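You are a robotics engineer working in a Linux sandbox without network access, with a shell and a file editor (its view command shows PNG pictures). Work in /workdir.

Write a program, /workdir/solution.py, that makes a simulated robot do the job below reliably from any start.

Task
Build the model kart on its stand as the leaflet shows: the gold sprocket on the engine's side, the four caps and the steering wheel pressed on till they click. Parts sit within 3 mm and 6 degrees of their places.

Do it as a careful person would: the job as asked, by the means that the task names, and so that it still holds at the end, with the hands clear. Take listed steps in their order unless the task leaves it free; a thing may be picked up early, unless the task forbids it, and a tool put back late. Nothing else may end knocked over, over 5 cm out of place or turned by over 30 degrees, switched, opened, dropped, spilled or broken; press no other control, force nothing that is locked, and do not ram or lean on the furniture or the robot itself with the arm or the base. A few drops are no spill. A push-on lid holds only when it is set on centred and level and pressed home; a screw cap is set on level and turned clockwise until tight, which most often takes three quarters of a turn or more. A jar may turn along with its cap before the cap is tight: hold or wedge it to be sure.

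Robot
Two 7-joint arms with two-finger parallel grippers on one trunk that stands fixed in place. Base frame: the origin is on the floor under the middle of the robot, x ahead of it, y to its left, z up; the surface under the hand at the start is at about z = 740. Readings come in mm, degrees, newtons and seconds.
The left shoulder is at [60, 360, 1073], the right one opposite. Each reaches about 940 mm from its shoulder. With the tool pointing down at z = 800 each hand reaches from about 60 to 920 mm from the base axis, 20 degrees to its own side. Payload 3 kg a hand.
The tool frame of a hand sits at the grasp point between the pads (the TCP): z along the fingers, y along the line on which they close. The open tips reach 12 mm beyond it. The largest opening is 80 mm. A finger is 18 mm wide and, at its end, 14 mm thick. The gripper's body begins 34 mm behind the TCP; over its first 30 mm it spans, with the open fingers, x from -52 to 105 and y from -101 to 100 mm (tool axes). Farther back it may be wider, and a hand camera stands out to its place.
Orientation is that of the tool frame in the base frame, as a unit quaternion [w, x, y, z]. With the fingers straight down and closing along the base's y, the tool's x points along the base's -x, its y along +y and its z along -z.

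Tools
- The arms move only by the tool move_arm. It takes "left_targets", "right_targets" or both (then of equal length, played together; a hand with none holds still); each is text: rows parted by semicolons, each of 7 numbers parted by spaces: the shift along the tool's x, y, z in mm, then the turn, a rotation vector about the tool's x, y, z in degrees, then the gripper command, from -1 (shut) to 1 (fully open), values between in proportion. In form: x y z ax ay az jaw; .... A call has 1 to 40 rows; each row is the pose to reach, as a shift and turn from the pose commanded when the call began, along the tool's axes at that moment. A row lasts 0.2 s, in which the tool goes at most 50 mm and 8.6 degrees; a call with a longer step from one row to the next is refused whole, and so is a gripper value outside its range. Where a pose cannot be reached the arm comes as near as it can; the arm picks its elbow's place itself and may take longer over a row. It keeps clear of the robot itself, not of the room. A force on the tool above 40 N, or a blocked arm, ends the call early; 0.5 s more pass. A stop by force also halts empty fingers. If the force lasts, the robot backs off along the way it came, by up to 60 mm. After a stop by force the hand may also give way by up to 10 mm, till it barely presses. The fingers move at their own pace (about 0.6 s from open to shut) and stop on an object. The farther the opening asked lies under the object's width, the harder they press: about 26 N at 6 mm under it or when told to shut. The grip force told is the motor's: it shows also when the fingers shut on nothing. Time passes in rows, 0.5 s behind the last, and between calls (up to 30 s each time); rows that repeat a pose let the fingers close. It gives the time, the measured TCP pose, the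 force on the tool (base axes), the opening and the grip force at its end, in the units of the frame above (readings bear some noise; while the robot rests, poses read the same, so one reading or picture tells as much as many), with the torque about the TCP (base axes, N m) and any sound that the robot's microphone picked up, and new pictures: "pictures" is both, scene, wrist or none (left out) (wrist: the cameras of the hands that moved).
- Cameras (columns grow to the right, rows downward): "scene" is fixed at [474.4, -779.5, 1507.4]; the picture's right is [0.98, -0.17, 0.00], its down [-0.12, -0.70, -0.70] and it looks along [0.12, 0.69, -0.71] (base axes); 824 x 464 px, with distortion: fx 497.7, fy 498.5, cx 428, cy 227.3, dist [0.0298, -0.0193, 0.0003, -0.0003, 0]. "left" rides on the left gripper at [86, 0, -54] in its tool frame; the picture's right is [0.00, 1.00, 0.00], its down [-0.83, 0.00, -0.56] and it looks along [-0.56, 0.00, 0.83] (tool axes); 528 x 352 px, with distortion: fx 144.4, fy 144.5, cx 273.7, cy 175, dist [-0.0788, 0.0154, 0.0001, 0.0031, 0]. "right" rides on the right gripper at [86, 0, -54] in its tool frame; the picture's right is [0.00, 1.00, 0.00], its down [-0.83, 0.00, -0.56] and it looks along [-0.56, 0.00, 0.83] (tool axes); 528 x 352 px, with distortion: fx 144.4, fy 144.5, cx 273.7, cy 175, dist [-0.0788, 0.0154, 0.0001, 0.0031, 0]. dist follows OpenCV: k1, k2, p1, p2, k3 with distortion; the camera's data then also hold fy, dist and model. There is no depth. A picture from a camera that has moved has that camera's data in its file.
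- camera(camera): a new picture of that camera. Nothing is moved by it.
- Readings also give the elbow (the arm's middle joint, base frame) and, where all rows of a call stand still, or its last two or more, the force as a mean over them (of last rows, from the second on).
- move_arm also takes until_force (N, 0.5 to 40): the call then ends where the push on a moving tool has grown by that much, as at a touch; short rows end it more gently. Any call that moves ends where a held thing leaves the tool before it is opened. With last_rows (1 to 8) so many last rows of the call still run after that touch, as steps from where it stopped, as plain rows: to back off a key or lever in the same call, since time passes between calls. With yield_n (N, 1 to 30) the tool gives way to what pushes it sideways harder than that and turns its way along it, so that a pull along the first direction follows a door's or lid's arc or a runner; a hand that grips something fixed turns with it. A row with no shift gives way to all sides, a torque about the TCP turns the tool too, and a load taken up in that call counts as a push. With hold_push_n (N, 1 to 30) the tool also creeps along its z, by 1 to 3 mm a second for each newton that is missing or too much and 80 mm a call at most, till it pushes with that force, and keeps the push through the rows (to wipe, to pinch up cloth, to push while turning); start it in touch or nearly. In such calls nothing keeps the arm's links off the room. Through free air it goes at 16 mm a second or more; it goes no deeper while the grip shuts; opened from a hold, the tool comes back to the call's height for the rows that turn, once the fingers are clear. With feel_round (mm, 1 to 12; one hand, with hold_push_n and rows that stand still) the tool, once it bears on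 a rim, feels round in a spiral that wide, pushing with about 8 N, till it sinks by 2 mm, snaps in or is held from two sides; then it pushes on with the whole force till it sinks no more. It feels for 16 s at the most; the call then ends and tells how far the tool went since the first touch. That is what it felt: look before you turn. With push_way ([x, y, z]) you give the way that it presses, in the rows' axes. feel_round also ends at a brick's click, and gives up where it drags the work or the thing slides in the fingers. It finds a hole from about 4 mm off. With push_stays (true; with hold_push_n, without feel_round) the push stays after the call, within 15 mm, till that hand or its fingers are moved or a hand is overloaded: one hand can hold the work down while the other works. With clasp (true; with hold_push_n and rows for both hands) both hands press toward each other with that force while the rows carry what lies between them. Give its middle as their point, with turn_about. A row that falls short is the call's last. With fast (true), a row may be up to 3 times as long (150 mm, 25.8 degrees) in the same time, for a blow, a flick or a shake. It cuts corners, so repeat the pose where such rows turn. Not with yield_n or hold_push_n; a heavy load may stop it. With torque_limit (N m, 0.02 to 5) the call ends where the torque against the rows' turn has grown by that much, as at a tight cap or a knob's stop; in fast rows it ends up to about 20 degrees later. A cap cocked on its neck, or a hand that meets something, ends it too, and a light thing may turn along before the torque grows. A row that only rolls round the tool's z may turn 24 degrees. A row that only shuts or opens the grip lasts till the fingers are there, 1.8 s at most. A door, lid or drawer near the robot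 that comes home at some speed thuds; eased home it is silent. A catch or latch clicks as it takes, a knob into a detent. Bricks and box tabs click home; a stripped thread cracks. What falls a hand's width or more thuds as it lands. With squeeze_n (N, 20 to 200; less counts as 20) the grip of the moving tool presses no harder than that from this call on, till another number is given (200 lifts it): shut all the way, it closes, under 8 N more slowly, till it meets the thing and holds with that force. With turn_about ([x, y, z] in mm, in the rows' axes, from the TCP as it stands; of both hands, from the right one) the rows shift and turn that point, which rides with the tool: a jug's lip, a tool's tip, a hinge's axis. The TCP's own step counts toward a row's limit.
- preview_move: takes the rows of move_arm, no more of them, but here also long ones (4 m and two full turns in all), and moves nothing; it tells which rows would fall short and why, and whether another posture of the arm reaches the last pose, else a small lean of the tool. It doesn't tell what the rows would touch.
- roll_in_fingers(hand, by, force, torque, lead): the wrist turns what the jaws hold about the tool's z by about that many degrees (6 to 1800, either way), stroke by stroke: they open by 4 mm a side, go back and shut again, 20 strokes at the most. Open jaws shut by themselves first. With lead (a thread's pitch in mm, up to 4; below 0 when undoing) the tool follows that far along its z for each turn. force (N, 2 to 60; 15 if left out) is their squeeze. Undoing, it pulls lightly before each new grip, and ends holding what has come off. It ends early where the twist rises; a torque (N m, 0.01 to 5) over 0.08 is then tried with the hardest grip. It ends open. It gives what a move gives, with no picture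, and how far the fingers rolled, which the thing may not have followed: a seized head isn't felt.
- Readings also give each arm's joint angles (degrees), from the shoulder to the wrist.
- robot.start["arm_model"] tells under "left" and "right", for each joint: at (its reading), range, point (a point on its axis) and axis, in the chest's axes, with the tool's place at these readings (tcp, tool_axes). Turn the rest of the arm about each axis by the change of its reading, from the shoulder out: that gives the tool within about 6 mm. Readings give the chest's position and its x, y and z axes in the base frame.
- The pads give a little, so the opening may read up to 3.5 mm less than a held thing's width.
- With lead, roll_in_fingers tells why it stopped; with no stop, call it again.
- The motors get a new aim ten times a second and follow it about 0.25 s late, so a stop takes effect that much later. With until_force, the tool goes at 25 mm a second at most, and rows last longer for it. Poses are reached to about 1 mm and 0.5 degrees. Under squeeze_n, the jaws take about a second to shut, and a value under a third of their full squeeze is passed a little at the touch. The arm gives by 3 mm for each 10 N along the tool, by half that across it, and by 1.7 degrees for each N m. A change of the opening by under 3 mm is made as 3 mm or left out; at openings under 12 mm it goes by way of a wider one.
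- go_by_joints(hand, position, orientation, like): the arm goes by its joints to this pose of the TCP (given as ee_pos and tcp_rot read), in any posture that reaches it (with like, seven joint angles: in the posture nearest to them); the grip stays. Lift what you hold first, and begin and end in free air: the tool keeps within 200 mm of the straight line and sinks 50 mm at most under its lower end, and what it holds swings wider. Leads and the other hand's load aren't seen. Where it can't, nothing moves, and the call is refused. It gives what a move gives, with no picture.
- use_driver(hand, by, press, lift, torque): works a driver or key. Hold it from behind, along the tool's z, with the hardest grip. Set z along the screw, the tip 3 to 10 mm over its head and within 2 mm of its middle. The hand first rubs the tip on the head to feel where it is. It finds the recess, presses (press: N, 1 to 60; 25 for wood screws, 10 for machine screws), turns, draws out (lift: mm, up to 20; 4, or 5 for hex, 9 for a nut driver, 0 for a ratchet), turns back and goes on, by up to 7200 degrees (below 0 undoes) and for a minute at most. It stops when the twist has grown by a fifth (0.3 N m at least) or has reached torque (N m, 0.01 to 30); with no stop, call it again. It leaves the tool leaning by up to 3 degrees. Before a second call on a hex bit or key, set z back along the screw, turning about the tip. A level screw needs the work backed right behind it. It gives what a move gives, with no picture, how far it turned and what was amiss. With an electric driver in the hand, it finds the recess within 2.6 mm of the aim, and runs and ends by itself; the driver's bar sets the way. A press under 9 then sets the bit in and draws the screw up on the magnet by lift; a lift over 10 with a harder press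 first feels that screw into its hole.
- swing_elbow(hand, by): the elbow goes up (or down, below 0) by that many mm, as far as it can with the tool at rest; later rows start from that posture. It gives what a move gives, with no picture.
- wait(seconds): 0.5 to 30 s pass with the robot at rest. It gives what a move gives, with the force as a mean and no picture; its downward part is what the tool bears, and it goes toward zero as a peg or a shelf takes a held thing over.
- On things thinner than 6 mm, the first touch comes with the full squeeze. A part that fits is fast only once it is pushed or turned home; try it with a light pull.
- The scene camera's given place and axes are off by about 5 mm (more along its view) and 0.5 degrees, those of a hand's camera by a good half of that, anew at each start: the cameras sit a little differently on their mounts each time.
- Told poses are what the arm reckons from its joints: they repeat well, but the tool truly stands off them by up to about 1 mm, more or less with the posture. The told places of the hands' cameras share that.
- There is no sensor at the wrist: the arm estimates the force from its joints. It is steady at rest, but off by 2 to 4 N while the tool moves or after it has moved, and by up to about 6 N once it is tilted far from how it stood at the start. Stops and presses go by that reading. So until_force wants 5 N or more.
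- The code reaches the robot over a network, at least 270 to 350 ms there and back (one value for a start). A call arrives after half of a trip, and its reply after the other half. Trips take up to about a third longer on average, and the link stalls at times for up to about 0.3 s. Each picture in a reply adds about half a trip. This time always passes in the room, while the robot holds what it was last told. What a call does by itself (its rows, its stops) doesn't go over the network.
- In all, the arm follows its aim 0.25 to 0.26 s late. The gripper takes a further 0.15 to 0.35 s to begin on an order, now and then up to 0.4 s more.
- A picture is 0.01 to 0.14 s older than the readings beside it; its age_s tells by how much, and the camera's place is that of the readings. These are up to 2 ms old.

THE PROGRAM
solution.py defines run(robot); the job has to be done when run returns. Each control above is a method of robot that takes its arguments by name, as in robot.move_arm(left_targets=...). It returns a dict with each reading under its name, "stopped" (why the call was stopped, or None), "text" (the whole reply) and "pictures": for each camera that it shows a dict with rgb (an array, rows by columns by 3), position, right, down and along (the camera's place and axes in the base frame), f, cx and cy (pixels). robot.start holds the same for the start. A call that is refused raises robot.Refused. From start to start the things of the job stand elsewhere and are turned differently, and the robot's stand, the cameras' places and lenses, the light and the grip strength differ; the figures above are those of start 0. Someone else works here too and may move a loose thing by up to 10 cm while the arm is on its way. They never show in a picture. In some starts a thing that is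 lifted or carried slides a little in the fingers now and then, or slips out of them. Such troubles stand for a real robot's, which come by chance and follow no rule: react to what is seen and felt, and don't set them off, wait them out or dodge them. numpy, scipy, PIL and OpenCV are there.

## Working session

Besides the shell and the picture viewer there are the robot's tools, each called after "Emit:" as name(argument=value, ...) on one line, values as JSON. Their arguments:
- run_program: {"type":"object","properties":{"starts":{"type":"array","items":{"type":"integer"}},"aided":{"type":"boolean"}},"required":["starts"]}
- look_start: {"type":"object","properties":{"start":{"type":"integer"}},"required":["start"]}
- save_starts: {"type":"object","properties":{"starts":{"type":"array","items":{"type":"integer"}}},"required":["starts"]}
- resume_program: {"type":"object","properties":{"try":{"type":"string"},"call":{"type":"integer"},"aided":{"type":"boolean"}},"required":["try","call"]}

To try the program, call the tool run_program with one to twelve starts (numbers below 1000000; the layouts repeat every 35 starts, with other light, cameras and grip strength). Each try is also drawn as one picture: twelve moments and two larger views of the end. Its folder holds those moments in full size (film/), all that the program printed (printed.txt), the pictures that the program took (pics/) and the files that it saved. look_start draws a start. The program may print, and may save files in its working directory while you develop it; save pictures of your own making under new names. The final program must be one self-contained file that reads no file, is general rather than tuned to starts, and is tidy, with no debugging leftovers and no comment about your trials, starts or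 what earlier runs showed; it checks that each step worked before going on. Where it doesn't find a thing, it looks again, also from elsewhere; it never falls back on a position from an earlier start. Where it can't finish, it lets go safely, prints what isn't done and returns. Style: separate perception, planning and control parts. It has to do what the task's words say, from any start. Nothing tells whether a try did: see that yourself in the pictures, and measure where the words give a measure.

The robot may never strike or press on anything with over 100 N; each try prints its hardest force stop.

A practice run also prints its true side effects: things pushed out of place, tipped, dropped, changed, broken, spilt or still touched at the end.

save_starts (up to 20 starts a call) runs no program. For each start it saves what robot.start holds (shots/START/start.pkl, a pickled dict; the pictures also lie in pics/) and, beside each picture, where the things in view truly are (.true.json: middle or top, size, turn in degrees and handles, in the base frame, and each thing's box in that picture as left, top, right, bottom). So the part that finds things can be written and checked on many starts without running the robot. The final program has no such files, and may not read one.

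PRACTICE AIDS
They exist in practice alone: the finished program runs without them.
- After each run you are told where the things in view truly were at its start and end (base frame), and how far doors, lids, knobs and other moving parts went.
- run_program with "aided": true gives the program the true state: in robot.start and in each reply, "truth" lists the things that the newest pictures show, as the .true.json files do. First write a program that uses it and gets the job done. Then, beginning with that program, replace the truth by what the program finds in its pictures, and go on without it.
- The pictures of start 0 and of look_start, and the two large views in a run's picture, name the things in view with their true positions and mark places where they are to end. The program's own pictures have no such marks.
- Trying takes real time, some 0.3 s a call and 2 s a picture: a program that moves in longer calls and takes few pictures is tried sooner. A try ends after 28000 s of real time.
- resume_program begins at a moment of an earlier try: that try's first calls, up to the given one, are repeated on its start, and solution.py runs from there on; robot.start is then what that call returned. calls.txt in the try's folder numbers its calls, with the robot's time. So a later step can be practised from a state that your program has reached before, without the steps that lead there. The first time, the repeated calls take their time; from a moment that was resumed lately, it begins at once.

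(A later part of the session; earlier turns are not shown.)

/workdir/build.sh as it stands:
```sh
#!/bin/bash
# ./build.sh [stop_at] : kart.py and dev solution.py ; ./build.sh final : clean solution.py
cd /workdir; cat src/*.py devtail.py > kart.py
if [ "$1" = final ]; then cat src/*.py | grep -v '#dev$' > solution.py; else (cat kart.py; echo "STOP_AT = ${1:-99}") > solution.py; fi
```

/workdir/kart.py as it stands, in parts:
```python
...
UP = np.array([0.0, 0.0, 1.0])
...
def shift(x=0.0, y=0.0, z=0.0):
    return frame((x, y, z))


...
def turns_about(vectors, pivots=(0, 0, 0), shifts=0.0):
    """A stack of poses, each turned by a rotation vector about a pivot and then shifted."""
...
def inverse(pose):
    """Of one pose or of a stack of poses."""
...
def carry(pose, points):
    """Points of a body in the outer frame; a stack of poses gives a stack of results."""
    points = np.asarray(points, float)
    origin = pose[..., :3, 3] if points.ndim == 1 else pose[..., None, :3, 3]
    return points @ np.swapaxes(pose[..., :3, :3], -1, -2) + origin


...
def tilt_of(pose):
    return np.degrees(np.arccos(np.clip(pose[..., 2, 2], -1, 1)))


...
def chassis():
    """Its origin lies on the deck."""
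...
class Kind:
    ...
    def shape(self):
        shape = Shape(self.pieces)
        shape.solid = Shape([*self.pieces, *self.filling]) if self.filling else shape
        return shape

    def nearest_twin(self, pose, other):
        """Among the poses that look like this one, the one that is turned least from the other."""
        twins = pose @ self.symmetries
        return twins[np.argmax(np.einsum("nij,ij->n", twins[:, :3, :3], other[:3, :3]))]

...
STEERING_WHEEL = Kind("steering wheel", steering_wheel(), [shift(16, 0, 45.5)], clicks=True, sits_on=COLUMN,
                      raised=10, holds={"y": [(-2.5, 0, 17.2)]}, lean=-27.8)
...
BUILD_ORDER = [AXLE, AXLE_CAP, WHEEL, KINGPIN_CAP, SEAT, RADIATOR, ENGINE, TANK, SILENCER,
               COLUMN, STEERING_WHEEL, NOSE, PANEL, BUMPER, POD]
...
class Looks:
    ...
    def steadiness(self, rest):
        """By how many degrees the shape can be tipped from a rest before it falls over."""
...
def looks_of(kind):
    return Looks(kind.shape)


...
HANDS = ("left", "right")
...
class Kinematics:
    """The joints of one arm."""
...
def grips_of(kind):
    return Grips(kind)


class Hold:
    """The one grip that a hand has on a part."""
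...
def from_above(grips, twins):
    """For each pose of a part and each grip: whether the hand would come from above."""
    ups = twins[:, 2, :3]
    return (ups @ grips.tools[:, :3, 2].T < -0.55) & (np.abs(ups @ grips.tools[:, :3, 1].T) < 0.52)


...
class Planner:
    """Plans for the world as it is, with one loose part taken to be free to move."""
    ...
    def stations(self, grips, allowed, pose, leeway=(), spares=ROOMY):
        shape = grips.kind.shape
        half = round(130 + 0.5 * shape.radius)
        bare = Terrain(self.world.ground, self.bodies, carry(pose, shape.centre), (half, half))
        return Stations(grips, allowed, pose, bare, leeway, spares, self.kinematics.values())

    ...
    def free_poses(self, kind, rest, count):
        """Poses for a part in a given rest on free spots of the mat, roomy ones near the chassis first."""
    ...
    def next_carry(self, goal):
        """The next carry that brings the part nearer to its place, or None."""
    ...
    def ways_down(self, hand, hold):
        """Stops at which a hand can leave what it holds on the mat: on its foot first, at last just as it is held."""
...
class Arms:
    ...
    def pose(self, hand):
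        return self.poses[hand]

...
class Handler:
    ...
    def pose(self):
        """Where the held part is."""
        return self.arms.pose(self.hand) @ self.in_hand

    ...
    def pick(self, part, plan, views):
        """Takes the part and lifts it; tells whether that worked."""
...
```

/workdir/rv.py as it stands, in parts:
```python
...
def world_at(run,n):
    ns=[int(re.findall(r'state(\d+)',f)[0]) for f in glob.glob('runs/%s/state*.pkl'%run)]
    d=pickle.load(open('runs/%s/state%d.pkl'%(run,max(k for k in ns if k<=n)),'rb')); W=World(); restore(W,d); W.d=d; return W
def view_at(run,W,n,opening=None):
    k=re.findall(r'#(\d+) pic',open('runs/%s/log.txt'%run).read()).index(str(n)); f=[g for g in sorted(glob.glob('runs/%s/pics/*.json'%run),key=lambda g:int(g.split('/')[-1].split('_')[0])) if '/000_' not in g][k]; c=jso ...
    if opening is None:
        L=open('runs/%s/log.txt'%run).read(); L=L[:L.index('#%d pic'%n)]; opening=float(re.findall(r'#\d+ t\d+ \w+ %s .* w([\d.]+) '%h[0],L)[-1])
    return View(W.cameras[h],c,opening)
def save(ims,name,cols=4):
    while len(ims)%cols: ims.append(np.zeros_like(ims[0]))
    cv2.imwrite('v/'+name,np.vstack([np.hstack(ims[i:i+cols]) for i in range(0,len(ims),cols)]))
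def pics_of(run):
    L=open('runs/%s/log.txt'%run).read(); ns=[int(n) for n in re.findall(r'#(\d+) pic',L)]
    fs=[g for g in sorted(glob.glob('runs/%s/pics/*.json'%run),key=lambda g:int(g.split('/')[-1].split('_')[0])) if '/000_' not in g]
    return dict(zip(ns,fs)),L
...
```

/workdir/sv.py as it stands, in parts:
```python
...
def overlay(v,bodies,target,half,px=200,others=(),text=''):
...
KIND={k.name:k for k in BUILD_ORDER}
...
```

```bash
cd /workdir; cat src/64_grips.py src/66_planner.py; cat pl.py | head -40
```

```text
# ======================================================================================
# Planning: grips
# ======================================================================================

PAD_MIDDLE, WIDEST_GRIP, NARROWEST_OPENING, FULL_OPENING = 3.4, 74.0, 13.0, 80.0
HANDING_SPARE = 20.0
JAW_FRAMES = {"x": turn(y=90), "y": turn(x=90), "z": np.eye(4)}


class Grips:
    """The ways to take a kind of part: tool poses in its frame, with their widths and costs.

    A square grip has both pads flat on the part; the others only serve to move or turn it.
    """

    def __init__(self, kind):
        self.kind = kind
        found = []
        for axis, spots in kind.holds.items():
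            found.append(self._across(JAW_FRAMES[axis], spots, True))
            if kind.long_way is not None and not kind.long_way["xyz".index(axis)]:
                found += [self._across(JAW_FRAMES[axis] @ turn(*angle * kind.long_way), None, False)
                          for angle in (-26, -18, -10, 10, 18, 26)]
        found += [([tool], [width], [2.0], [False]) for tool, width in kind.makeshifts]
        tools, self.widths, self.costs, self.square = (np.concatenate(column * 2) for column in zip(*found))
        tools[len(tools) // 2:] = tools[len(tools) // 2:] @ turn(z=180)
        self.tools = tools

    def _across(self, laid, spots, square):
        """Grips that close along the z axis when the part is laid so."""
        shape = self.kind.shape
        corners = carry(laid, shape.corners)[:, :2]
        low, high = np.floor(corners.min(0)) - 22, corners.max(0) + 22
        cells = np.stack(np.meshgrid(*map(np.arange, low, high), indexing="ij"), axis=-1)
        faces = [tops(shape, flip @ laid, cells.reshape(-1, 2) * [1, flip[1, 1]]).reshape(cells.shape[:2]).clip(-999)
                 for flip in (np.eye(4), turn(x=180).round())]
        if spots is None:
            steps = np.maximum(2.5, np.ptp(corners, axis=0) / 22) if square else np.ptp(corners, axis=0) / 11
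            steps[np.argmin(steps)] = steps.min() if square else 1.5
            ticks = [np.arange(-count, count + 1) * step for step, count in zip(steps, (np.ptp(corners, axis=0) / 2 + 4) // steps)]
            middles = np.array(list(itertools.product(*ticks))) + carry(laid, shape.centre * (np.abs(shape.centre) > 0.5))[:2]
        else:
            middles = carry(laid, spots)[:, :2]
        ticks = np.arange(-10, 11, 2.0)
        pad = np.array(list(itertools.product(ticks, ticks)))
        ring = np.abs(pad).max(1)
        natural = laid[:3, :3] @ turn(y=self.kind.lean)[:3, 2]
        first = np.degrees(np.arctan2(natural[1], natural[0])) if square else 0
        found = []
        for angle in first + np.arange(0, 360, 7.5 if square else 22.5):
            spun = turn(z=angle)
            rows, columns = np.rint(middles[:, None] + pad @ spun[:2, :2].T - low).astype(int).transpose(2, 0, 1)
            under = np.array([face[rows, columns] for face in faces])
            inner, reached, outer = (under[..., ring <= size].max(2) for size in (6, 8, 10))
            touch = (under > reached[..., None] - 0.7) & (ring <= 8)
            contacts = touch @ pad / touch.sum(2, keepdims=True)
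            widths, area = reached.sum(0), 4.0 * (touch.all(0).sum(1) if square else touch.sum(2).min(0))
            good = ((widths > 4) & (widths < WIDEST_GRIP) & (area >= 20) & ((reached - inner).max(0) < 0.7)
                    & ((outer - reached).max(0) < 1.2) & (np.linalg.norm(contacts[0] - contacts[1], axis=1) < 0.45 * widths))
            tools = np.tile(spun @ frame(axes=[[0, 0, -1], [-1, 0, 0], [0, 1, 0]]) @ shift(z=-PAD_MIDDLE), (good.sum(), 1, 1))
            tools[:, :3, 3] += np.c_[middles, (reached[0] - reached[1]) / 2][good]
            lever = np.linalg.norm(middles - carry(laid, shape.centre)[:2], axis=1)
            costs = 1.5 * np.maximum(0, 1 - area / 160) + 0.012 * lever + (0 if square else 1.5)
            costs += 1.5 * (self.kind.lean != 0 and (angle - first) % 90 > 1)
            found.append((inverse(laid) @ tools, widths[good], costs[good], np.full(good.sum(), square)))
        return [np.concatenate(column) for column in zip(*found)]


@functools.cache
def grips_of(kind):
    return Grips(kind)


class Hold:
    """The one grip that a hand has on a part."""

    def __init__(self, kind, in_hand, width):
        self.kind, self.tools, self.widths = kind, inverse(in_hand)[None], np.array([width])
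        self.costs, self.square = np.zeros(1), np.ones(1, bool)


def hands_fit(grips, first, second):
    """Whether two open hands keep clear of each other at these grips."""
    one, other = (carry(grips.tools[grip], hand_probes(grips.widths[grip] + HANDING_SPARE)[::2]) for grip in (first, second))
    return cKDTree(one).query(other, distance_upper_bound=20)[0].min() > 18


def twins_of(kind, pose, leeway=()):
    """The poses that are as good as this one, and what each costs; leeway lists turns by which it may lean."""
    twins = kind.nearest_twin(pose, np.eye(4)) @ kind.symmetries[::max(1, len(kind.symmetries) // 24)]
    leaning = [turn(*sign * np.array(lean)) for lean in leeway for sign in (-1, 1)]
    leaning = [shift(z=kind.shape.low[2] - carry(lean, kind.shape.corners)[:, 2].min()) @ lean for lean in leaning]
    poses = np.concatenate([twins, *(twins @ lean for lean in leaning)])
    return poses, 1.5 * (np.arange(len(poses)) >= len(twins))


def from_above(grips, twins):
    """For each pose of a part and each grip: whether the hand would come from above."""
    ups = twins[:, 2, :3]
    return (ups @ grips.tools[:, :3, 2].T < -0.55) & (np.abs(ups @ grips.tools[:, :3, 1].T) < 0.52)


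def crowding(margins):
    return np.where(margins > 0, 4 / np.clip(margins, 0.5, 6) ** 1.5, np.inf)


class Stations:
    """Tool poses at which some of the grips can take or leave a part that lies at a given pose."""

    def __init__(self, grips, allowed, pose, bare, leeway, spares, arms):
        """bare: the terrain without the part. spares: by how much the jaws may open wider than the part."""
        self.terrain = terrain = bare.with_body(grips.kind.shape, pose)
        self.count = len(grips.tools)
        twins, twin_costs = twins_of(grips.kind, pose, leeway)
        twin, grip = np.nonzero(from_above(grips, twins) & allowed)
        tools = twins[twin] @ grips.tools[grip]
        rows = np.flatnonzero(np.any([arm.may_reach(tools) for arm in arms], axis=0))
        rows = rows[terrain.margin(tools[rows], PALM_PROBES[::12]) >= 0]
        best, openings = np.full(len(tools), -1.0), np.zeros(len(tools))
        closing = np.zeros(len(tools))
        closing[rows] = bare.margin(tools[rows], finger_probes(grips.widths[grip[rows]] + 3, 3))
        for extra in spares:
            rows = rows[(best[rows] < 4) & (best[rows] < closing[rows]) & (closing[rows] > 0)]
            tried = np.clip(grips.widths[grip[rows]] + extra, NARROWEST_OPENING, FULL_OPENING)
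            margins = np.minimum(terrain.margin(tools[rows], finger_probes(tried, 3)), closing[rows])
            better = margins > best[rows]
            best[rows[better]], openings[rows[better]] = margins[better], tried[better]
        rows = best > 0
        self.grips, self.tools, self.openings, self.poses = grip[rows], tools[rows], openings[rows], twins[twin[rows]]
        leans = np.degrees(np.arccos(-self.tools[:, 2, 2].clip(-1, 1)))
        self.leaning = 0.8 * (leans / 40) ** 2 + 3 * self.tools[:, 2, 1] ** 2 + twin_costs[twin[rows]]
        self.rough = self.by_grip(np.arange(rows.sum()), self.leaning + crowding(best[rows]))
        self.exact = np.full(rows.sum(), np.nan)

    def by_grip(self, rows, costs):
        """The least of the costs for each grip."""
        least = np.full(self.count, np.inf)
        np.minimum.at(least, self.grips[rows], costs)
        return least

    def checked(self, numbers):
        """The rows of these grips that pass a closer check of clearance, and their costs."""
        rows = np.flatnonzero(np.isin(self.grips, numbers))
        new = rows[np.isnan(self.exact[rows])]
        margins = np.minimum(self.terrain.margin(self.tools[new], finger_probes(self.openings[new])),
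                             self.terrain.margin(self.tools[new], PALM_PROBES) - 1)
        self.exact[new] = self.leaning[new] + crowding(margins)
        rows = rows[np.isfinite(self.exact[rows])]
        return rows, self.exact[rows]


# ======================================================================================
# Planning: carrying a part from where it lies to where it belongs
# ======================================================================================

WRIST_RADIUS, HEADROOM, EASY_COST = 66.0, 18.0, 4.5
ROOMY, SNUG = (14, 8, 22, 5, 30), (7, 4, 11, 16)
MEETING_POINT, HAND_OVER_COST = np.array([500.0, 0, 980]), 4.0


class Stop:
    """One end of a carry: the hand, its pose and opening, and the part's pose."""

    def __init__(self, hand, tool, opening, pose):
        self.hand, self.tool, self.opening, self.pose = hand, tool, opening, pose

    @classmethod
    def among(cls, hand, stations, rows, costs):
        """The cheapest of some stations."""
        row = rows[np.argmin(costs)]
        return cls(hand, stations.tools[row], stations.openings[row], stations.poses[row])


class Carry:
    """Taking a part at one stop and leaving it at another.

    final: that is its place on the kart. onward: the carry of the other hand, which takes it over there.
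    """

    def __init__(self, pick, put, width, cost=0.0, final=False, onward=None):
        self.pick, self.put, self.width = pick, put, width
        self.cost, self.final, self.onward = cost, final, onward


def cheapest(carries):
    return min((one for one in carries if one is not None), key=lambda one: one.cost, default=None)


class Planner:
    """Plans for the world as it is, with one loose part taken to be free to move."""

    def __init__(self, world, kinematics, part=None, shunned=()):
        """shunned: tool poses that have not worked."""
        self.world, self.kinematics, self.part, self.shunned = world, kinematics, part, shunned
        self.bodies = world.bodies(without=part)
        self.room = Terrain(world.ground, self.bodies, world.ground.pose[:2, 3], (500, 760), 4.0, (12,))

    def stations(self, grips, allowed, pose, leeway=(), spares=ROOMY):
        shape = grips.kind.shape
        half = round(130 + 0.5 * shape.radius)
        bare = Terrain(self.world.ground, self.bodies, carry(pose, shape.centre), (half, half))
        return Stations(grips, allowed, pose, bare, leeway, spares, self.kinematics.values())

    def effort(self, hand, tools):
        """How awkward tool poses are for an arm; infinite where it can't get there."""
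        arm, costs = self.kinematics[hand], np.full(len(tools), np.inf)
        rows = np.flatnonzero(arm.may_reach(tools))
        if len(rows):
            joints, awkward = arm.solve(tools[rows])
            wrists = arm.wrists(joints)
            clear = wrists[:, 2] - WRIST_RADIUS > self.room.layers[0].ravel()[self.room.cells(wrists)]
            across = np.maximum(0, -SIDE[hand] * tools[rows, 1, 3] - 100) / 250
            costs[rows] = np.where(clear, 1.5 * awkward + across, np.inf)
        return costs

    def _costs(self, hand, stations, numbers):
        """The usable rows of these grips with their costs for an arm, which also has to lift its hand there."""
        rows, costs = stations.checked(numbers)
        costs = costs + self.effort(hand, stations.tools[rows])
        rows, costs = rows[np.isfinite(costs)], costs[np.isfinite(costs)]
        for tool in self.shunned if len(rows) else ():
            apart = inverse(tool) @ stations.tools[rows]
            costs += 2 * np.exp(-(apart[:, :3, 3] ** 2).sum(1) / 8 ** 2 - (rotvec(apart) ** 2).sum(1) / 25 ** 2)
        return rows, costs + 0.3 * self.effort(hand, shift(z=60) @ stations.tools[rows])

    def transfer(self, grips, source, target, final):
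        """The best carry between two sets of stations, or None."""
        rough = grips.costs + source.rough + target.rough
        order, best = np.argsort(rough)[:min(np.isfinite(rough).sum(), 3000)], None
        size = 200 // min(24, len(grips.kind.symmetries)) + 10
        for first in range(0, len(order), size):
            numbers = order[first:first + size]
            if best is not None and best.cost < rough[numbers[0]] + 0.6:
                break
            for hand in HANDS:
                ends = [(stations, *self._costs(hand, stations, numbers)) for stations in (source, target)]
                total = grips.costs + sum(stations.by_grip(rows, costs) for stations, rows, costs in ends)
                grip = np.argmin(total)
                if np.isfinite(total[grip]):
                    stops = [Stop.among(hand, stations, rows, np.where(stations.grips[rows] == grip, costs, np.inf))
                             for stations, rows, costs in ends]
                    best = cheapest([best, Carry(*stops, grips.widths[grip], total[grip], final)])
        return best

    def direct(self, pose, goal):
        """The best carry of the part from a pose right to its place."""
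        kind, grips = self.part.kind, grips_of(self.part.kind)
        allowed = grips.square & from_above(grips, twins_of(kind, pose)[0]).any(0)
        target = self.stations(grips, allowed, goal, [] if kind.long_way is None else [6 * kind.long_way], SNUG)
        return self.transfer(grips, self.stations(grips, np.isfinite(target.rough), pose), target, True)

    def release(self, hand, hold, pose, leeway=()):
        """The stop at which a hand can leave what it holds at a pose, or None."""
        stations = self.stations(hold, True, pose, leeway, SNUG)
        rows, costs = self._costs(hand, stations, [0])
        return Stop.among(hand, stations, rows, costs) if np.isfinite(costs).any() else None

    def free_poses(self, kind, rest, count):
        """Poses for a part in a given rest on free spots of the mat, roomy ones near the chassis first."""
        ground, room = self.world.ground, self.room
        free = ndimage.distance_transform_edt(room.layers[0] < ground.mat + 5.5) * room.step
        cells = ground_cells(ground, ground.pose[:2, 3], BOARD_HALF[::-1], 15)
        yaws = turns_about(np.outer(np.arange(0, 360, 30), UP)) @ shift(*-carry(rest, kind.shape.centre)[:2]) @ rest
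        poses = np.tile(yaws, (len(cells), 1, 1, 1))
        poses[..., :3, 3] += cells[:, None]
        poses = poses.reshape(-1, 4, 4)
        points = carry(poses, thinned(looks_of(kind).hull, 10))
        space = free.ravel()[room.cells(points)].min(1)
        scores = np.minimum(space, 40) - 0.05 * np.linalg.norm(poses[:, :3, 3] - ground.pose[:3, 3] + [80, 0, 0], axis=1)
        usable = (space > 0) & (ground.beyond_edge(points).max(1) < -12)
        return distinct(kind, poses[usable], scores[usable], count, 60, 50)

    def set_down(self, grips, source, rest, then=None, leeway=()):
        """The best carry to a free spot, or None. then: plans the carry that has to follow from there."""
        found = []
        for number, pose in enumerate(self.free_poses(grips.kind, rest, 12)):
            target = self.stations(grips, np.isfinite(source.rough), pose, leeway)
            if len(found) == 3 or (number > 2 and len(target.grips) == 0):
                break
            first = self.transfer(grips, source, target, False)
            second = then(pose) if first is not None and then is not None else None
            if first is not None and (then is None or second is not None):
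                first.cost += 0 if second is None else second.cost
                found.append(first)
        return cheapest(found)

    def next_carry(self, goal):
        """The next carry that brings the part nearer to its place, or None."""
        kind, pose = self.part.kind, self.part.pose
        best = self.direct(pose, goal)
        if best is not None and best.cost < EASY_COST:
            return best
        grips = grips_of(kind)
        source = self.stations(grips, True, pose)
        detour = self.set_upright(grips, source, goal)
        if kind.long_way is not None and not self.part.upright and (detour is None or detour.cost > 2 * EASY_COST):
            detour = cheapest([detour, self.hand_over(grips, source)])
        if best is not None and (detour is None or best.cost < detour.cost + 1):
            return best
        return detour or self.turn_over(grips, source)

    def out_of_the_way(self):
        """A carry that brings the part to any free spot, or None."""
        grips = grips_of(self.part.kind)
        source = self.stations(grips, True, self.part.pose)
        return self.set_down(grips, source, looks_of(grips.kind).rests[0]) or self.turn_over(grips, source)

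    def set_upright(self, grips, source, goal):
        """As set_down, onto the part's foot; if need be it is left leaning, to rock onto it."""
        looks, then = looks_of(grips.kind), functools.partial(self.direct, goal=goal)
        best = self.set_down(grips, source, looks.rests[0], then)
        if best is None or best.cost > EASY_COST + 2:
            angle = min(25, 0.5 * looks.steadiness(looks.rests[0]))
            best = cheapest([best, self.set_down(grips, source, looks.rests[0], then, angle * np.eye(3)[:2])])
        return best

    def ways_down(self, hand, hold):
        """Stops at which a hand can leave what it holds on the mat: on its foot first, at last just as it is held."""
        shape, rests = hold.kind.shape, looks_of(hold.kind).rests
        as_held = [turn(y=lean) @ DOWN @ inverse(hold.tools[0]) for lean in (0, -30, 30)]
        for rest in [*rests, *(shift(z=-carry(pose, shape.corners)[:, 2].min()) @ pose for pose in as_held)]:
            if from_above(hold, twins_of(hold.kind, rest)[0]).any():
                stops = filter(None, (self.release(hand, hold, pose) for pose in self.free_poses(hold.kind, rest, 16)))
                yield from sorted(itertools.islice(stops, 6), key=lambda stop: self.effort(hand, stop.tool[None])[0])[:2]

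    def hand_over(self, grips, source):
        """The best carry of a long part to where the other hand can take it so as to stand it on its foot, or None."""
        kind, found = grips.kind, []
        uprights = self.free_poses(kind, looks_of(kind).rests[0], 3)
        takes = grips.costs + np.min([self.stations(grips, grips.square, pose).rough for pose in uprights], axis=0)
        spots, leans = (grips.tools[:, :3, 3] - kind.shape.centre) @ kind.long_way, -grips.tools[:, :3, 2] @ kind.long_way
        for end, hand in itertools.product((1, -1), HANDS):
            firsts, seconds = (np.argsort(np.where((side * spots > 20) & (side * leans > 0.4), costs, np.inf))[:30]
                               for side, costs in ((end, grips.costs + source.rough), (-end, takes)))
            rows, costs = self._costs(hand, source, firsts)
            gives = grips.costs + source.by_grip(rows, costs)
            pairs = sorted(itertools.product(firsts, seconds), key=lambda pair: gives[pair[0]] + takes[pair[1]])
            pairs = (pair for pair in pairs[:150] if np.isfinite(gives[pair[0]] + takes[pair[1]]) and hands_fit(grips, *pair))
            for first, second in itertools.islice(pairs, 4):
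                put, taken, cost = self.meeting(grips, hand, first, second, end * kind.long_way)
                pick = Stop.among(hand, source, rows, np.where(source.grips[rows] == first, costs, np.inf))
                found += [Carry(pick, put, grips.widths[first], HAND_OVER_COST + gives[first] + takes[second] + cost,
                                onward=Carry(taken, None, grips.widths[second]))] * int(np.isfinite(cost))
        return cheapest(found)

    def meeting(self, grips, hand, first, second, toward):
        """The stops in the air for two grips, the first by the given hand at the given end of the part; their cost."""
        other, = set(HANDS) - {hand}
        laid = turn(x=-90 * SIDE[hand]) @ levelled(toward) @ shift(*-grips.kind.shape.centre)
        poses = np.array([shift(*MEETING_POINT) @ turn(y=roll) @ laid for roll in range(0, 360, 15)])
        givers, takers = poses @ grips.tools[first], poses @ grips.tools[second]
        costs = self.effort(hand, givers) + self.effort(other, takers) + self.effort(other, takers @ shift(z=-60))
        costs += givers[:, 2, 2] + takers[:, 2, 2] + 2
        best = np.argmin(costs)
        return (Stop(hand, givers[best], grips.widths[first] + HANDING_SPARE, poses[best]),
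                Stop(other, takers[best], grips.widths[second] + HANDING_SPARE, poses[best]), 0.5 * costs[best])

    def turn_over(self, grips, source):
        """As set_down, for a part that can't be stood on its foot from where it is.

        It goes to a spot from where it can, lying as it does; or else onto another of its sides.
        """
        kind, looks = grips.kind, looks_of(grips.kind)
        alike = np.array([(rest @ kind.symmetries)[:, 2, :3].dot(self.part.pose[2, :3]).max() for rest in looks.rests])
        best = self.set_down(grips, source, looks.rests[np.argmax(alike)],
                             lambda pose: self.set_down(grips, self.stations(grips, True, pose), looks.rests[0]))
        for rest in sorted(looks.rests[alike < 0.9], key=lambda rest: tilt_of(kind.nearest_twin(rest, np.eye(4)))):
            if best is None and looks.steadiness(rest) > 10:
                best = self.set_down(grips, source, rest)
        return best


def route(kinematics, room, start, joints, goal, probes):
    """Waypoints that lead up, across and down to the goal, and keep the probes clear of things in the room."""
    last = kinematics.solve([goal])[0][0]
    middle = kinematics.forward((last + joints)[None] / 2)[0][0]
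    middle[:3, 3] = (start[:3, 3] + goal[:3, 3]) / 2
    across = np.array([start, middle, goal] if abs(last[6] - joints[6]) > 90 else [start, goal])
    routes = []
    for back in (0, 50, 100):
        way = np.array([across[0], *(shift(-back) @ across), across[-1]] if back else across)
        while room is not None and (lift := room.lift(carry(np.array(in_steps([way[0], *way], 12, 5)), probes))) > -HEADROOM:
            way[:, 2, 3] = np.maximum(way[:, 2, 3], way[:, 2, 3].min() + lift + HEADROOM + 3)
        routes.append((way[:, 2, 3].min() + 0.5 * back, [*way, goal]))
    return min(routes, key=lambda way: way[0])[1]


from sv import *
import sys
def world_of(s):
    w=pickle.load(open('v/w%d.pkl'%s,'rb')); W=World(); W.chassis=w['chassis']; W.ground=Ground(W.chassis); W.leaflet=w['leaflet']; W.loose=[Sighting(KIND[n],p,1) for n,p in w['loose']]
    st=pickle.load(open('runs/011_start%d/survey.pkl'%s,'rb'))['start']; return W,{h:Kinematics(st,h) for h in HANDS}
tl=lambda k,p:tilt_of(k.nearest_twin(p,np.eye(4)))
if __name__=='__main__':
  for s in map(int,sys.argv[1:]):
    W,K=world_of(s); t=time.time(); out=[]
    for k in BUILD_ORDER:
        for place in k.places:
            p=[p for p in W.loose if p.kind is k][0]; m=''; t0=tl(k,p.pose); xy=p.centre[:2]
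            for i in range(4):
                c=Planner(W,K,p).next_carry(W.chassis@place)
                if c is None: m+=' NONE'; break
                m+=' %s%.1f'%(c.pick.hand[0],c.cost)
                if c.final: break
                if c.onward:
                    o=c.onward; P=Planner(W,K,p); st=next(P.ways_down(o.pick.hand,Hold(k,inverse(o.pick.tool)@o.pick.pose,o.width)),None); m+='HO'; c.put=st or c.put
                p.pose=c.put.pose; m+='>t%.0f'%tl(k,p.pose)
            if i or c is None or c.cost>4: out.append('%s(t%.0f %.0f,%.0f):%s;'%(k.name,t0,*xy,m))
            W.loose.remove(p); W.fitted.append((k,place))
    print(s,'%.0fs'%(time.time()-t),' '.join(out),flush=True)
```

```bash
cd /workdir; export OMP_NUM_THREADS=1 OPENBLAS_NUM_THREADS=1; cat rv.py; sed -n '/^class Looks/,/^class Search/p' src/45_search.py | head -120
```

```text
from sv import *
import json,re
def world_at(run,n):
    ns=[int(re.findall(r'state(\d+)',f)[0]) for f in glob.glob('runs/%s/state*.pkl'%run)]
    d=pickle.load(open('runs/%s/state%d.pkl'%(run,max(k for k in ns if k<=n)),'rb')); W=World(); restore(W,d); W.d=d; return W
def view_at(run,W,n,opening=None):
    k=re.findall(r'#(\d+) pic',open('runs/%s/log.txt'%run).read()).index(str(n)); f=[g for g in sorted(glob.glob('runs/%s/pics/*.json'%run),key=lambda g:int(g.split('/')[-1].split('_')[0])) if '/000_' not in g][k]; c=json.load(open(f)); c['rgb']=cv2.imread(f[:-4]+'png')[...,::-1].copy(); h=f.split('_')[-1][:-5]
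    if opening is None:
        L=open('runs/%s/log.txt'%run).read(); L=L[:L.index('#%d pic'%n)]; opening=float(re.findall(r'#\d+ t\d+ \w+ %s .* w([\d.]+) '%h[0],L)[-1])
    return View(W.cameras[h],c,opening)
def save(ims,name,cols=4):
    while len(ims)%cols: ims.append(np.zeros_like(ims[0]))
    cv2.imwrite('v/'+name,np.vstack([np.hstack(ims[i:i+cols]) for i in range(0,len(ims),cols)]))
def pics_of(run):
    L=open('runs/%s/log.txt'%run).read(); ns=[int(n) for n in re.findall(r'#(\d+) pic',L)]
    fs=[g for g in sorted(glob.glob('runs/%s/pics/*.json'%run),key=lambda g:int(g.split('/')[-1].split('_')[0])) if '/000_' not in g]
    return dict(zip(ns,fs)),L
def survey_views(run):
    P,L=pics_of(run); n=int(re.findall(r'checkpoint (\d+)',L)[0]); W=world_at(run,n)
    return W,[view_at(run,W,k,80.0) for k in P if k<=n]
class Looks:
    """How a shape looks from all sides: spots on it with their paints, and spots just beside it."""

    def __init__(self, shape):
        self.shape = shape
        sides = [self._spots(direction) for direction in DIRECTIONS]
        self.spots = np.array([np.c_[spots, np.ones(len(spots))].T for spots, _ in sides], np.float32)
        self.paints = np.array([paints for _, paints in sides])
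        self.rests = self._rests()
        self.anchors = [self._anchor(rest[2, :3]) for rest in self.rests]
        self.hull = np.vstack([shape.corners[::len(shape.corners) // 80 + 1], shape.skin[evenly(shape.skin_area, 80)]])

    def _spots(self, direction):
        shape = self.shape
        eye = shape.centre + direction * max(200, 2 * shape.radius)
        spots, paints = np.zeros((len(IS_INSIDE), 3)), np.zeros(len(IS_INSIDE), int)
        rows = visible_skin(shape, eye, 240)
        rarity = np.bincount(shape.skin_colour[rows])[shape.skin_colour[rows]] ** -0.4
        rows = rows[evenly(rarity * np.where(shape.skin_colour[rows] == STEEL, 0.6, 1), IS_INSIDE.sum())]
        spots[IS_INSIDE], paints[IS_INSIDE] = shape.skin[rows], shape.skin_colour[rows]
        rows, points, outward = shape.contours(eye)
        picks = evenly(shape.edges[rows, 14], 160)
        beside = points[picks] + outward[picks] * (2.8 + 0.008 * shape.radius)
        free = np.isinf(shape.cast(eye, unit(beside - eye))[0])
        free &= np.isinf(shape.cast(eye, unit((beside + points[picks]) / 2 - eye))[0])
        chosen = evenly(free + 1e-9, (~IS_INSIDE).sum())
        spots[~IS_INSIDE] = beside[chosen]
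        paints[~IS_INSIDE] = shape.colours[shape.edges[rows[picks[chosen]], 13].astype(int)]
        return spots, paints

    def _rests(self):
        """The poses in which the shape can lie on the plane z = 0, the upright one first."""
        shape = self.shape
        middle = np.average(shape.skin, axis=0, weights=shape.skin_area)
        faces = ConvexHull(shape.corners).equations
        heights = -(faces[:, :3] @ middle + faces[:, 3])
        feet = middle + heights[:, None] * faces[:, :3]
        steady = np.array([(faces[:, :3] @ foot + faces[:, 3]).max() < 0.03 for foot in feet])
        ups = [UP]
        for face in np.argsort(heights):
            if steady[face] and (np.array(ups) @ -faces[face, :3]).max() < np.cos(np.radians(24)):
                ups.append(-faces[face, :3])
        return np.array([shift(z=-(shape.corners @ up).min()) @ levelled(up) for up in ups])

    def _anchor(self, up):
        """A point in the midst of a patch of one paint, as seen from above, and that paint."""
        shape = self.shape
        eye = shape.centre + 400 * up
        rows = visible_skin(shape, eye, 60)
        ring = spread_directions(40)[10:30] * [1, 1, 0] @ levelled(up)[:3, :3]
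        around = shape.skin[rows, None] + np.vstack([2.5 * ring, 5 * ring])
        paints = shape.cast(eye, unit(around.reshape(-1, 3) - eye))[1].reshape(len(rows), -1)
        own = shape.skin_colour[rows]
        worth = (paints == own[:, None]).mean(1) * np.where(own == STEEL, 0.6, np.where(own > WHITE, 1.2, 1))
        best = np.argmax(worth - 0.001 * np.linalg.norm(shape.skin[rows] - shape.centre, axis=1))
        return shape.skin[rows[best]], own[best]

    def steadiness(self, rest):
        """By how many degrees the shape can be tipped from a rest before it falls over."""
        corners = carry(rest, self.shape.corners)
        base = corners[corners[:, 2] < corners[:, 2].min() + 0.7, :2]
        middle = carry(rest, np.average(self.shape.skin, axis=0, weights=self.shape.skin_area))
        ways = unit(DIRECTIONS[:, :2])
        return np.degrees(np.arctan2(((base - middle[:2]) @ ways.T).max(0).min(), middle[2]))


@functools.cache
def looks_of(kind):
    return Looks(kind.shape)


class Gallery:
    """Views in which parts are looked for; what is already accounted for gets blanked."""

    def __init__(self, views, known=(), see_through=False):
        """see_through: what lies in front of known bodies, in other paints than theirs, still shows."""
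        self.views, self.see_through = views, see_through
        self.tones = np.array([view.flat_tones() for view in views])
        self.flats = np.array([view.flat for view in views], np.float32)
        self.eyes = np.array([view.eye for view in views])
        self.unblanked = self.tones[:, ::4, ::4] != UNSEEN
        self.known = []
        for shape, pose in known:
            self.claim(shape, pose)

    def claim(self, shape, pose):
        self.known.append((shape, pose))
        for view, tones in zip(self.views, self.tones):
            view.blank(tones, shape, pose, 0.5, self.see_through)

    @staticmethod
    def _pixels(spots):
        depth = np.maximum(spots[..., 2, :], 1e-3)
        return (np.clip(spots[..., 1, :] / depth + 0.5, 0, FLAT_SIZE[1] - 1).astype(np.int32),
                np.clip(spots[..., 0, :] / depth + 0.5, 0, FLAT_SIZE[0] - 1).astype(np.int32))

    def nearest(self, points, count):
        """For each point, the numbers of the nearest views that show it."""
        rows, columns = self._pixels(self.flats @ np.c_[points, np.ones(len(points))].T.astype(np.float32))
        shown = self.unblanked[np.arange(len(self.views))[:, None], rows // 4, columns // 4]
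        return np.argsort(cdist(points, self.eyes) + 1000 * ~shown.T, axis=1)[:, :count]

    def votes_at(self, points, numbers, paint):
        """The mean vote for a paint at each point, over the given views."""
        spots = self.flats[numbers] @ np.c_[points, np.ones(len(points))].astype(np.float32)[:, None, :, None]
        tones = self.tones[(numbers[..., None], *self._pixels(spots))][..., 0]
        return VOTES[paint, tones].sum(1) / ((tones != UNSEEN).sum(1) + 0.5)

    def likeness(self, looks, poses, numbers, count=len(IS_INSIDE)):
        """From -1 to 1: how much each pose looks like what its views show."""
        signs = np.where(IS_INSIDE, 1.0, -1.1)[:count].astype(np.float32)
        out = np.empty(len(poses))
        for first in range(0, len(poses), 2000):
            some, views = poses[first:first + 2000].astype(np.float32), numbers[first:first + 2000]
            eyes = (self.eyes[views] - carry(some, looks.shape.centre)[:, None]).astype(np.float32)
            sides = np.argmax(eyes @ some[:, :3, :3] @ DIRECTIONS.T, axis=2)
            spots = self.flats[views] @ some[:, None] @ looks.spots[sides, :, :count]
            tones = self.tones[(views[..., None], *self._pixels(spots))]
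            weights = 1 / np.linalg.norm(eyes, axis=2)
            votes = VOTES[looks.paints[sides, :count], tones]
```

```bash
cd /workdir; export OMP_NUM_THREADS=1 OPENBLAS_NUM_THREADS=1; cat > t.py <<'EOF'
from rv import *
for k in BUILD_ORDER:
    L=looks_of(k); print(k.name, [(np.round(r[2,:3],2).tolist(), round(L.steadiness(r))) for r in L.rests] if k in (STEERING_WHEEL,) else len(L.rests), len(grips_of(k).tools))
W=world_at('021_start44',555); K={h:Kinematics(W.d['start'],h) for h in HANDS}
p=[p for p in W.loose if p.kind is STEERING_WHEEL][0]; print(p.pose.round(2), W.ground.mat)
P=Planner(W,K,p); g=grips_of(p.kind); s=P.stations(g,True,p.pose); print(len(s.grips), from_above(g,p.pose[None]).sum())
P2=world_at('021_start44',555)
v=[view_at('021_start44',W,n) for n in pics_of('021_start44')[0] if 393<n<402]
save([overlay(x,[(p.kind.shape,p.pose)],p.centre,45,300) for x in v],'a.png',4)
EOF
python t.py
```

```text
rear axle 12 100
axle cap 6 30536
front wheel 15 16504
kingpin cap 22 864
seat 7 39222
radiator 7 55478
engine 7 60498
fuel tank 14 47400
silencer 6 23944
steering column 5 34688
steering wheel [([0.0, 0.0, 1.0], 15), ([0.47, 0.0, -0.88], 75), ([-0.92, 0.0, 0.39], 21), ([0.0, -0.66, 0.75], 9), ([0.0, 0.66, 0.75], 9), ([-0.51, -0.72, 0.47], 2), ([-0.51, 0.72, 0.47], 3)] 96
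nose cone 5 76864
number panel 6 28472
rear bumper 6 90736
side pod 7 87312
[[ 2.4000e-01  7.3000e-01  6.4000e-01  4.2746e+02]
 [-9.7000e-01  1.8000e-01  1.6000e-01 -2.7270e+02]
 [-0.0000e+00 -6.6000e-01  7.5000e-01  7.5390e+02]
 [ 0.0000e+00  0.0000e+00  0.0000e+00  1.0000e+00]] 749.701292968507
0 0
```

View /workdir/v/a.png

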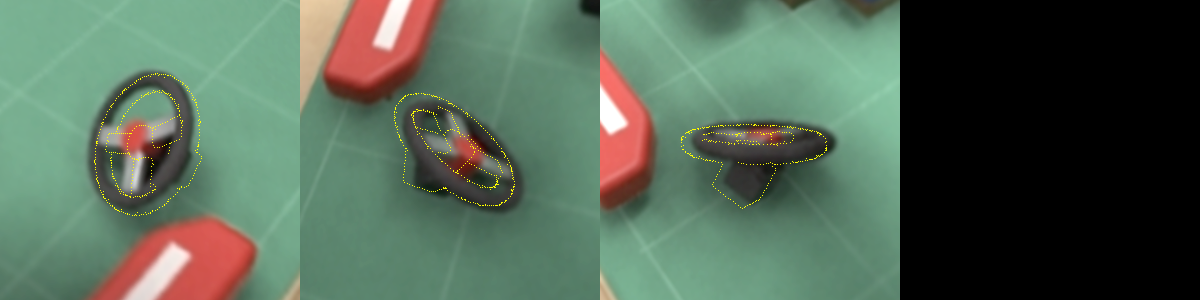

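```bash
cd /workdir; export OMP_NUM_THREADS=1 OPENBLAS_NUM_THREADS=1; cat > rests.py <<'EOF'
# rests.py KIND... : can every rest of a kind be brought to its place?
from rv import *
import sys
tl=lambda k,p:tilt_of(k.nearest_twin(p,np.eye(4)))
W=world_at('021_start47',60); K={h:Kinematics(W.d['start'],h) for h in HANDS}
want=sys.argv[1:]; rng=np.random.default_rng(int(os.environ.get('SEED',0)))
for k in BUILD_ORDER:
    for i,place in enumerate(k.places):
        p=[p for p in W.loose if p.kind is k][0]
        if i==0 and (not want or any(w in k.name for w in want)):
            L=looks_of(k); out=[]; t=time.time(); seen=[]
            for r in L.rests:
                if L.steadiness(r)<6 or any(((r@k.symmetries)[:,2,:3]@s).max()>0.93 for s in seen): continue
                seen.append(r[2,:3]); P=Planner(W,K,p); fp=P.free_poses(k,r,8); p.pose=fp[rng.integers(len(fp))]; m='%s s%.0f:'%(np.round(r[2,:3],1).tolist(),L.steadiness(r))
                for n in range(5):
                    c=Planner(W,K,p).next_carry(W.chassis@place)
                    if c is None: m+=' NONE'; break
                    m+=' %s%.0f'%(c.pick.hand[0],c.cost)
                    if c.final: break
                    if c.onward:
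                        o=c.onward; st=next(Planner(W,K,p).ways_down(o.pick.hand,Hold(k,inverse(o.pick.tool)@o.pick.pose,o.width)),None); m+='HO'; c.put=st or c.put
                    q=c.put.pose; j=np.argmax([((r2@k.symmetries)[:,2,:3]@q[2,:3]).max() for r2 in L.rests]); tw=(L.rests[j]@k.symmetries); tw=tw[np.argmax(tw[:,2,:3]@q[2,:3])]
                    up=q[:3,:3]@tw[2,:3]; ax=np.cross(up,UP); q=turns_about((ax/max(np.linalg.norm(ax),1e-9)*np.degrees(np.arccos(min(1,up[2]))))[None],q[:3,3])[0]@q
                    p.pose=shift(z=W.ground.mat-carry(q,k.shape.corners)[:,2].min())@q; m+='>t%.0f'%tl(k,p.pose)
                else: m+=' LOOP'
                if n>1 or c is None: out.append(m)
            print(k.name,len(seen),'%.0fs'%(time.time()-t),' | '.join(out).replace(', ',','),flush=True)
        W.loose.remove(p); W.fitted.append((k,place))
EOF
./build.sh; (python rests.py axle wheel kingpin seat radiator > v/r1.txt 2>&1 &  python rests.py engine tank silencer column nose panel bumper pod > v/r2.txt 2>&1; wait); cat v/r1.txt v/r2.txt
```

```text
rear axle 2 10s [0.0,1.0,0.0] s10: NONE | [0.0,-1.0,0.0] s10: NONE
axle cap 4 27s [0.0,0.0,-1.0] s39: r4>t90 r5>t0 r1
front wheel 7 16s 
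kingpin cap 3 23s [0.0,0.0,-1.0] s39: NONE | [1.0,-0.3,0.0] s21: NONE
seat 7 31s [-0.6,0.0,-0.8] s50: NONE
radiator 3 12s 
steering wheel 5 12s [0.5,0.0,-0.9] s75: NONE | [0.0,-0.7,0.8] s9: NONE | [0.0,0.7,0.8] s9: NONE
engine 6 31s 
fuel tank 5 44s [0.0,0.0,-1.0] s12: r3>t90 r4>t0 r1
silencer 3 13s [0.0,0.0,-1.0] s13: NONE
steering column 5 12s 
nose cone 5 16s 
number panel 5 33s [-0.8,0.0,-0.6] s50: NONE | [0.0,-1.0,0.0] s29: NONE | [0.0,1.0,0.0] s30: NONE
rear bumper 3 10s 
side pod 4 21s [0.0,-0.8,0.6] s22: NONE
```

```bash
cd /workdir; for f in runs/0{19,20,21}*/log.txt; do awk -v f=${f:5:11} '/^fell/{w=1;z=$5} w&&/^examine/{sub(/\(.*at /,""); sub(/ TRUE.*/,""); print f,"from z",z,$0; w=0}' $f; done | sed "s/examine //; s/')//" ; sed -n '/^def kingpin_cap/,/^def radiator/p;/^def silencer/,/^def steering_col/p;/^def number_panel/,/^def chassis/p' src/20_kit.py
```

```text
021_start44 from z 766.9 axle cap 437.7 78.4 755.8 yaw -121 tilt 0
021_start44 from z 808.7 silencer 516.7 151.0 765.7 yaw 13 tilt 0
021_start44 from z 840.5 steering wheel 439.0 -268.6 764.1 yaw -76 tilt 41
021_start44 from z 800.0 nose cone 432.8 117.0 760.8 yaw -32 tilt 0
021_start57 from z 810.0 rear axle 690.0 287.8 769.6 yaw 90 tilt 169
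021_start57 from z 827.8 axle cap 605.0 347.7 757.1 yaw -39 tilt 0
def kingpin_cap():
    return [rod(YELLOW, "z", [(0, 7.6), (10.4, 7.6), (12.3, 5.5)])]


def seat():
    return [box(BLACK, 21.8, 14.9, (0, 7.6)),
            box(BLACK, (-25.3, 27.3), 21, (7.6, 11.1), 1.6),
            prism(BLACK, "y", 20.4, [(-24, 8.6), (-22, 9), (-32.1, 56.3), (-35, 55.3)], 1),
            *mirrored("y", prism(BLACK, "y", (19, 22.2), [(-23.8, 9), (25, 9), (24.5, 13.3), (-12, 26.2), (-27.3, 25)], 1),
                      prism(BLACK, "y", (19, 22.2), [(-23.8, 9), (-12, 9), (-12.7, 25), (-27.3, 44.7), (-31.8, 45)], 1))]


def seat_sides():
    return mirrored("y", prism(BLACK, "y", (19, 22.2), [(-24, 9), (26, 9), (26, 12), (-31.5, 57), (-35, 56)]))


def radiator():
def silencer():
    return [box(BLACK, 6.1, 19.2, (0, 7.3)),
            box(BLACK, 4.8, 15, (7.3, 16.6)),
            rod(STEEL, "y", [(-35.8, 3.7), (-28, 8.7), (28, 8.7), (35.8, 3.7)], (0, 0, 23.7)),
            *mirrored("y", rod(BLACK, "y", [(11, 9), (13.9, 9)], (0, 0, 23.7)))]


def steering_column():
def number_panel():
    return [box(RED, 13.9, 11.9, (0, 7.6)),
            prism(RED, "y", 13.9, [(-8.8, 9.3), (14.3, 9.3), (14.5, 11.1), (-14.8, 52.2), (-17.1, 51.2)], 1.6),
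            prism(YELLOW, "y", 11, [(10.3, 20.6), (9.8, 20.2), (-6, 42.5), (-5.5, 42.9)])]


def rear_bumper():
    return [box(BLACK, 7.9, 41.7, (0, 7.7)),
            box(BLACK, 8.8, 91.4, (7.8, 20.8), 2.8),
            *mirrored("y", box(BLACK, 8.8, (56, 91.5), (7.8, 27.6), 3.5))]


def side_pod():
    return [box(RED, 41.8, 8.9, (0, 7.7)),
            prism(RED, "z", (7.7, 22.5), [(-47.8, -7), (47.8, -7), (-47.8, 4.7), (47.8, 4.7), (-35, 13.9), (35, 13.9)], 2.8),
            box(WHITE, 35.9, (2.9, 9), (22.5, 22.9))]


def peg(x, y):
    return rod(STEEL, "z", [(0, 2.45), (4.5, 2.45), (7.3, 1.15)], (x, y, 0), sides=12)


def chassis():
```

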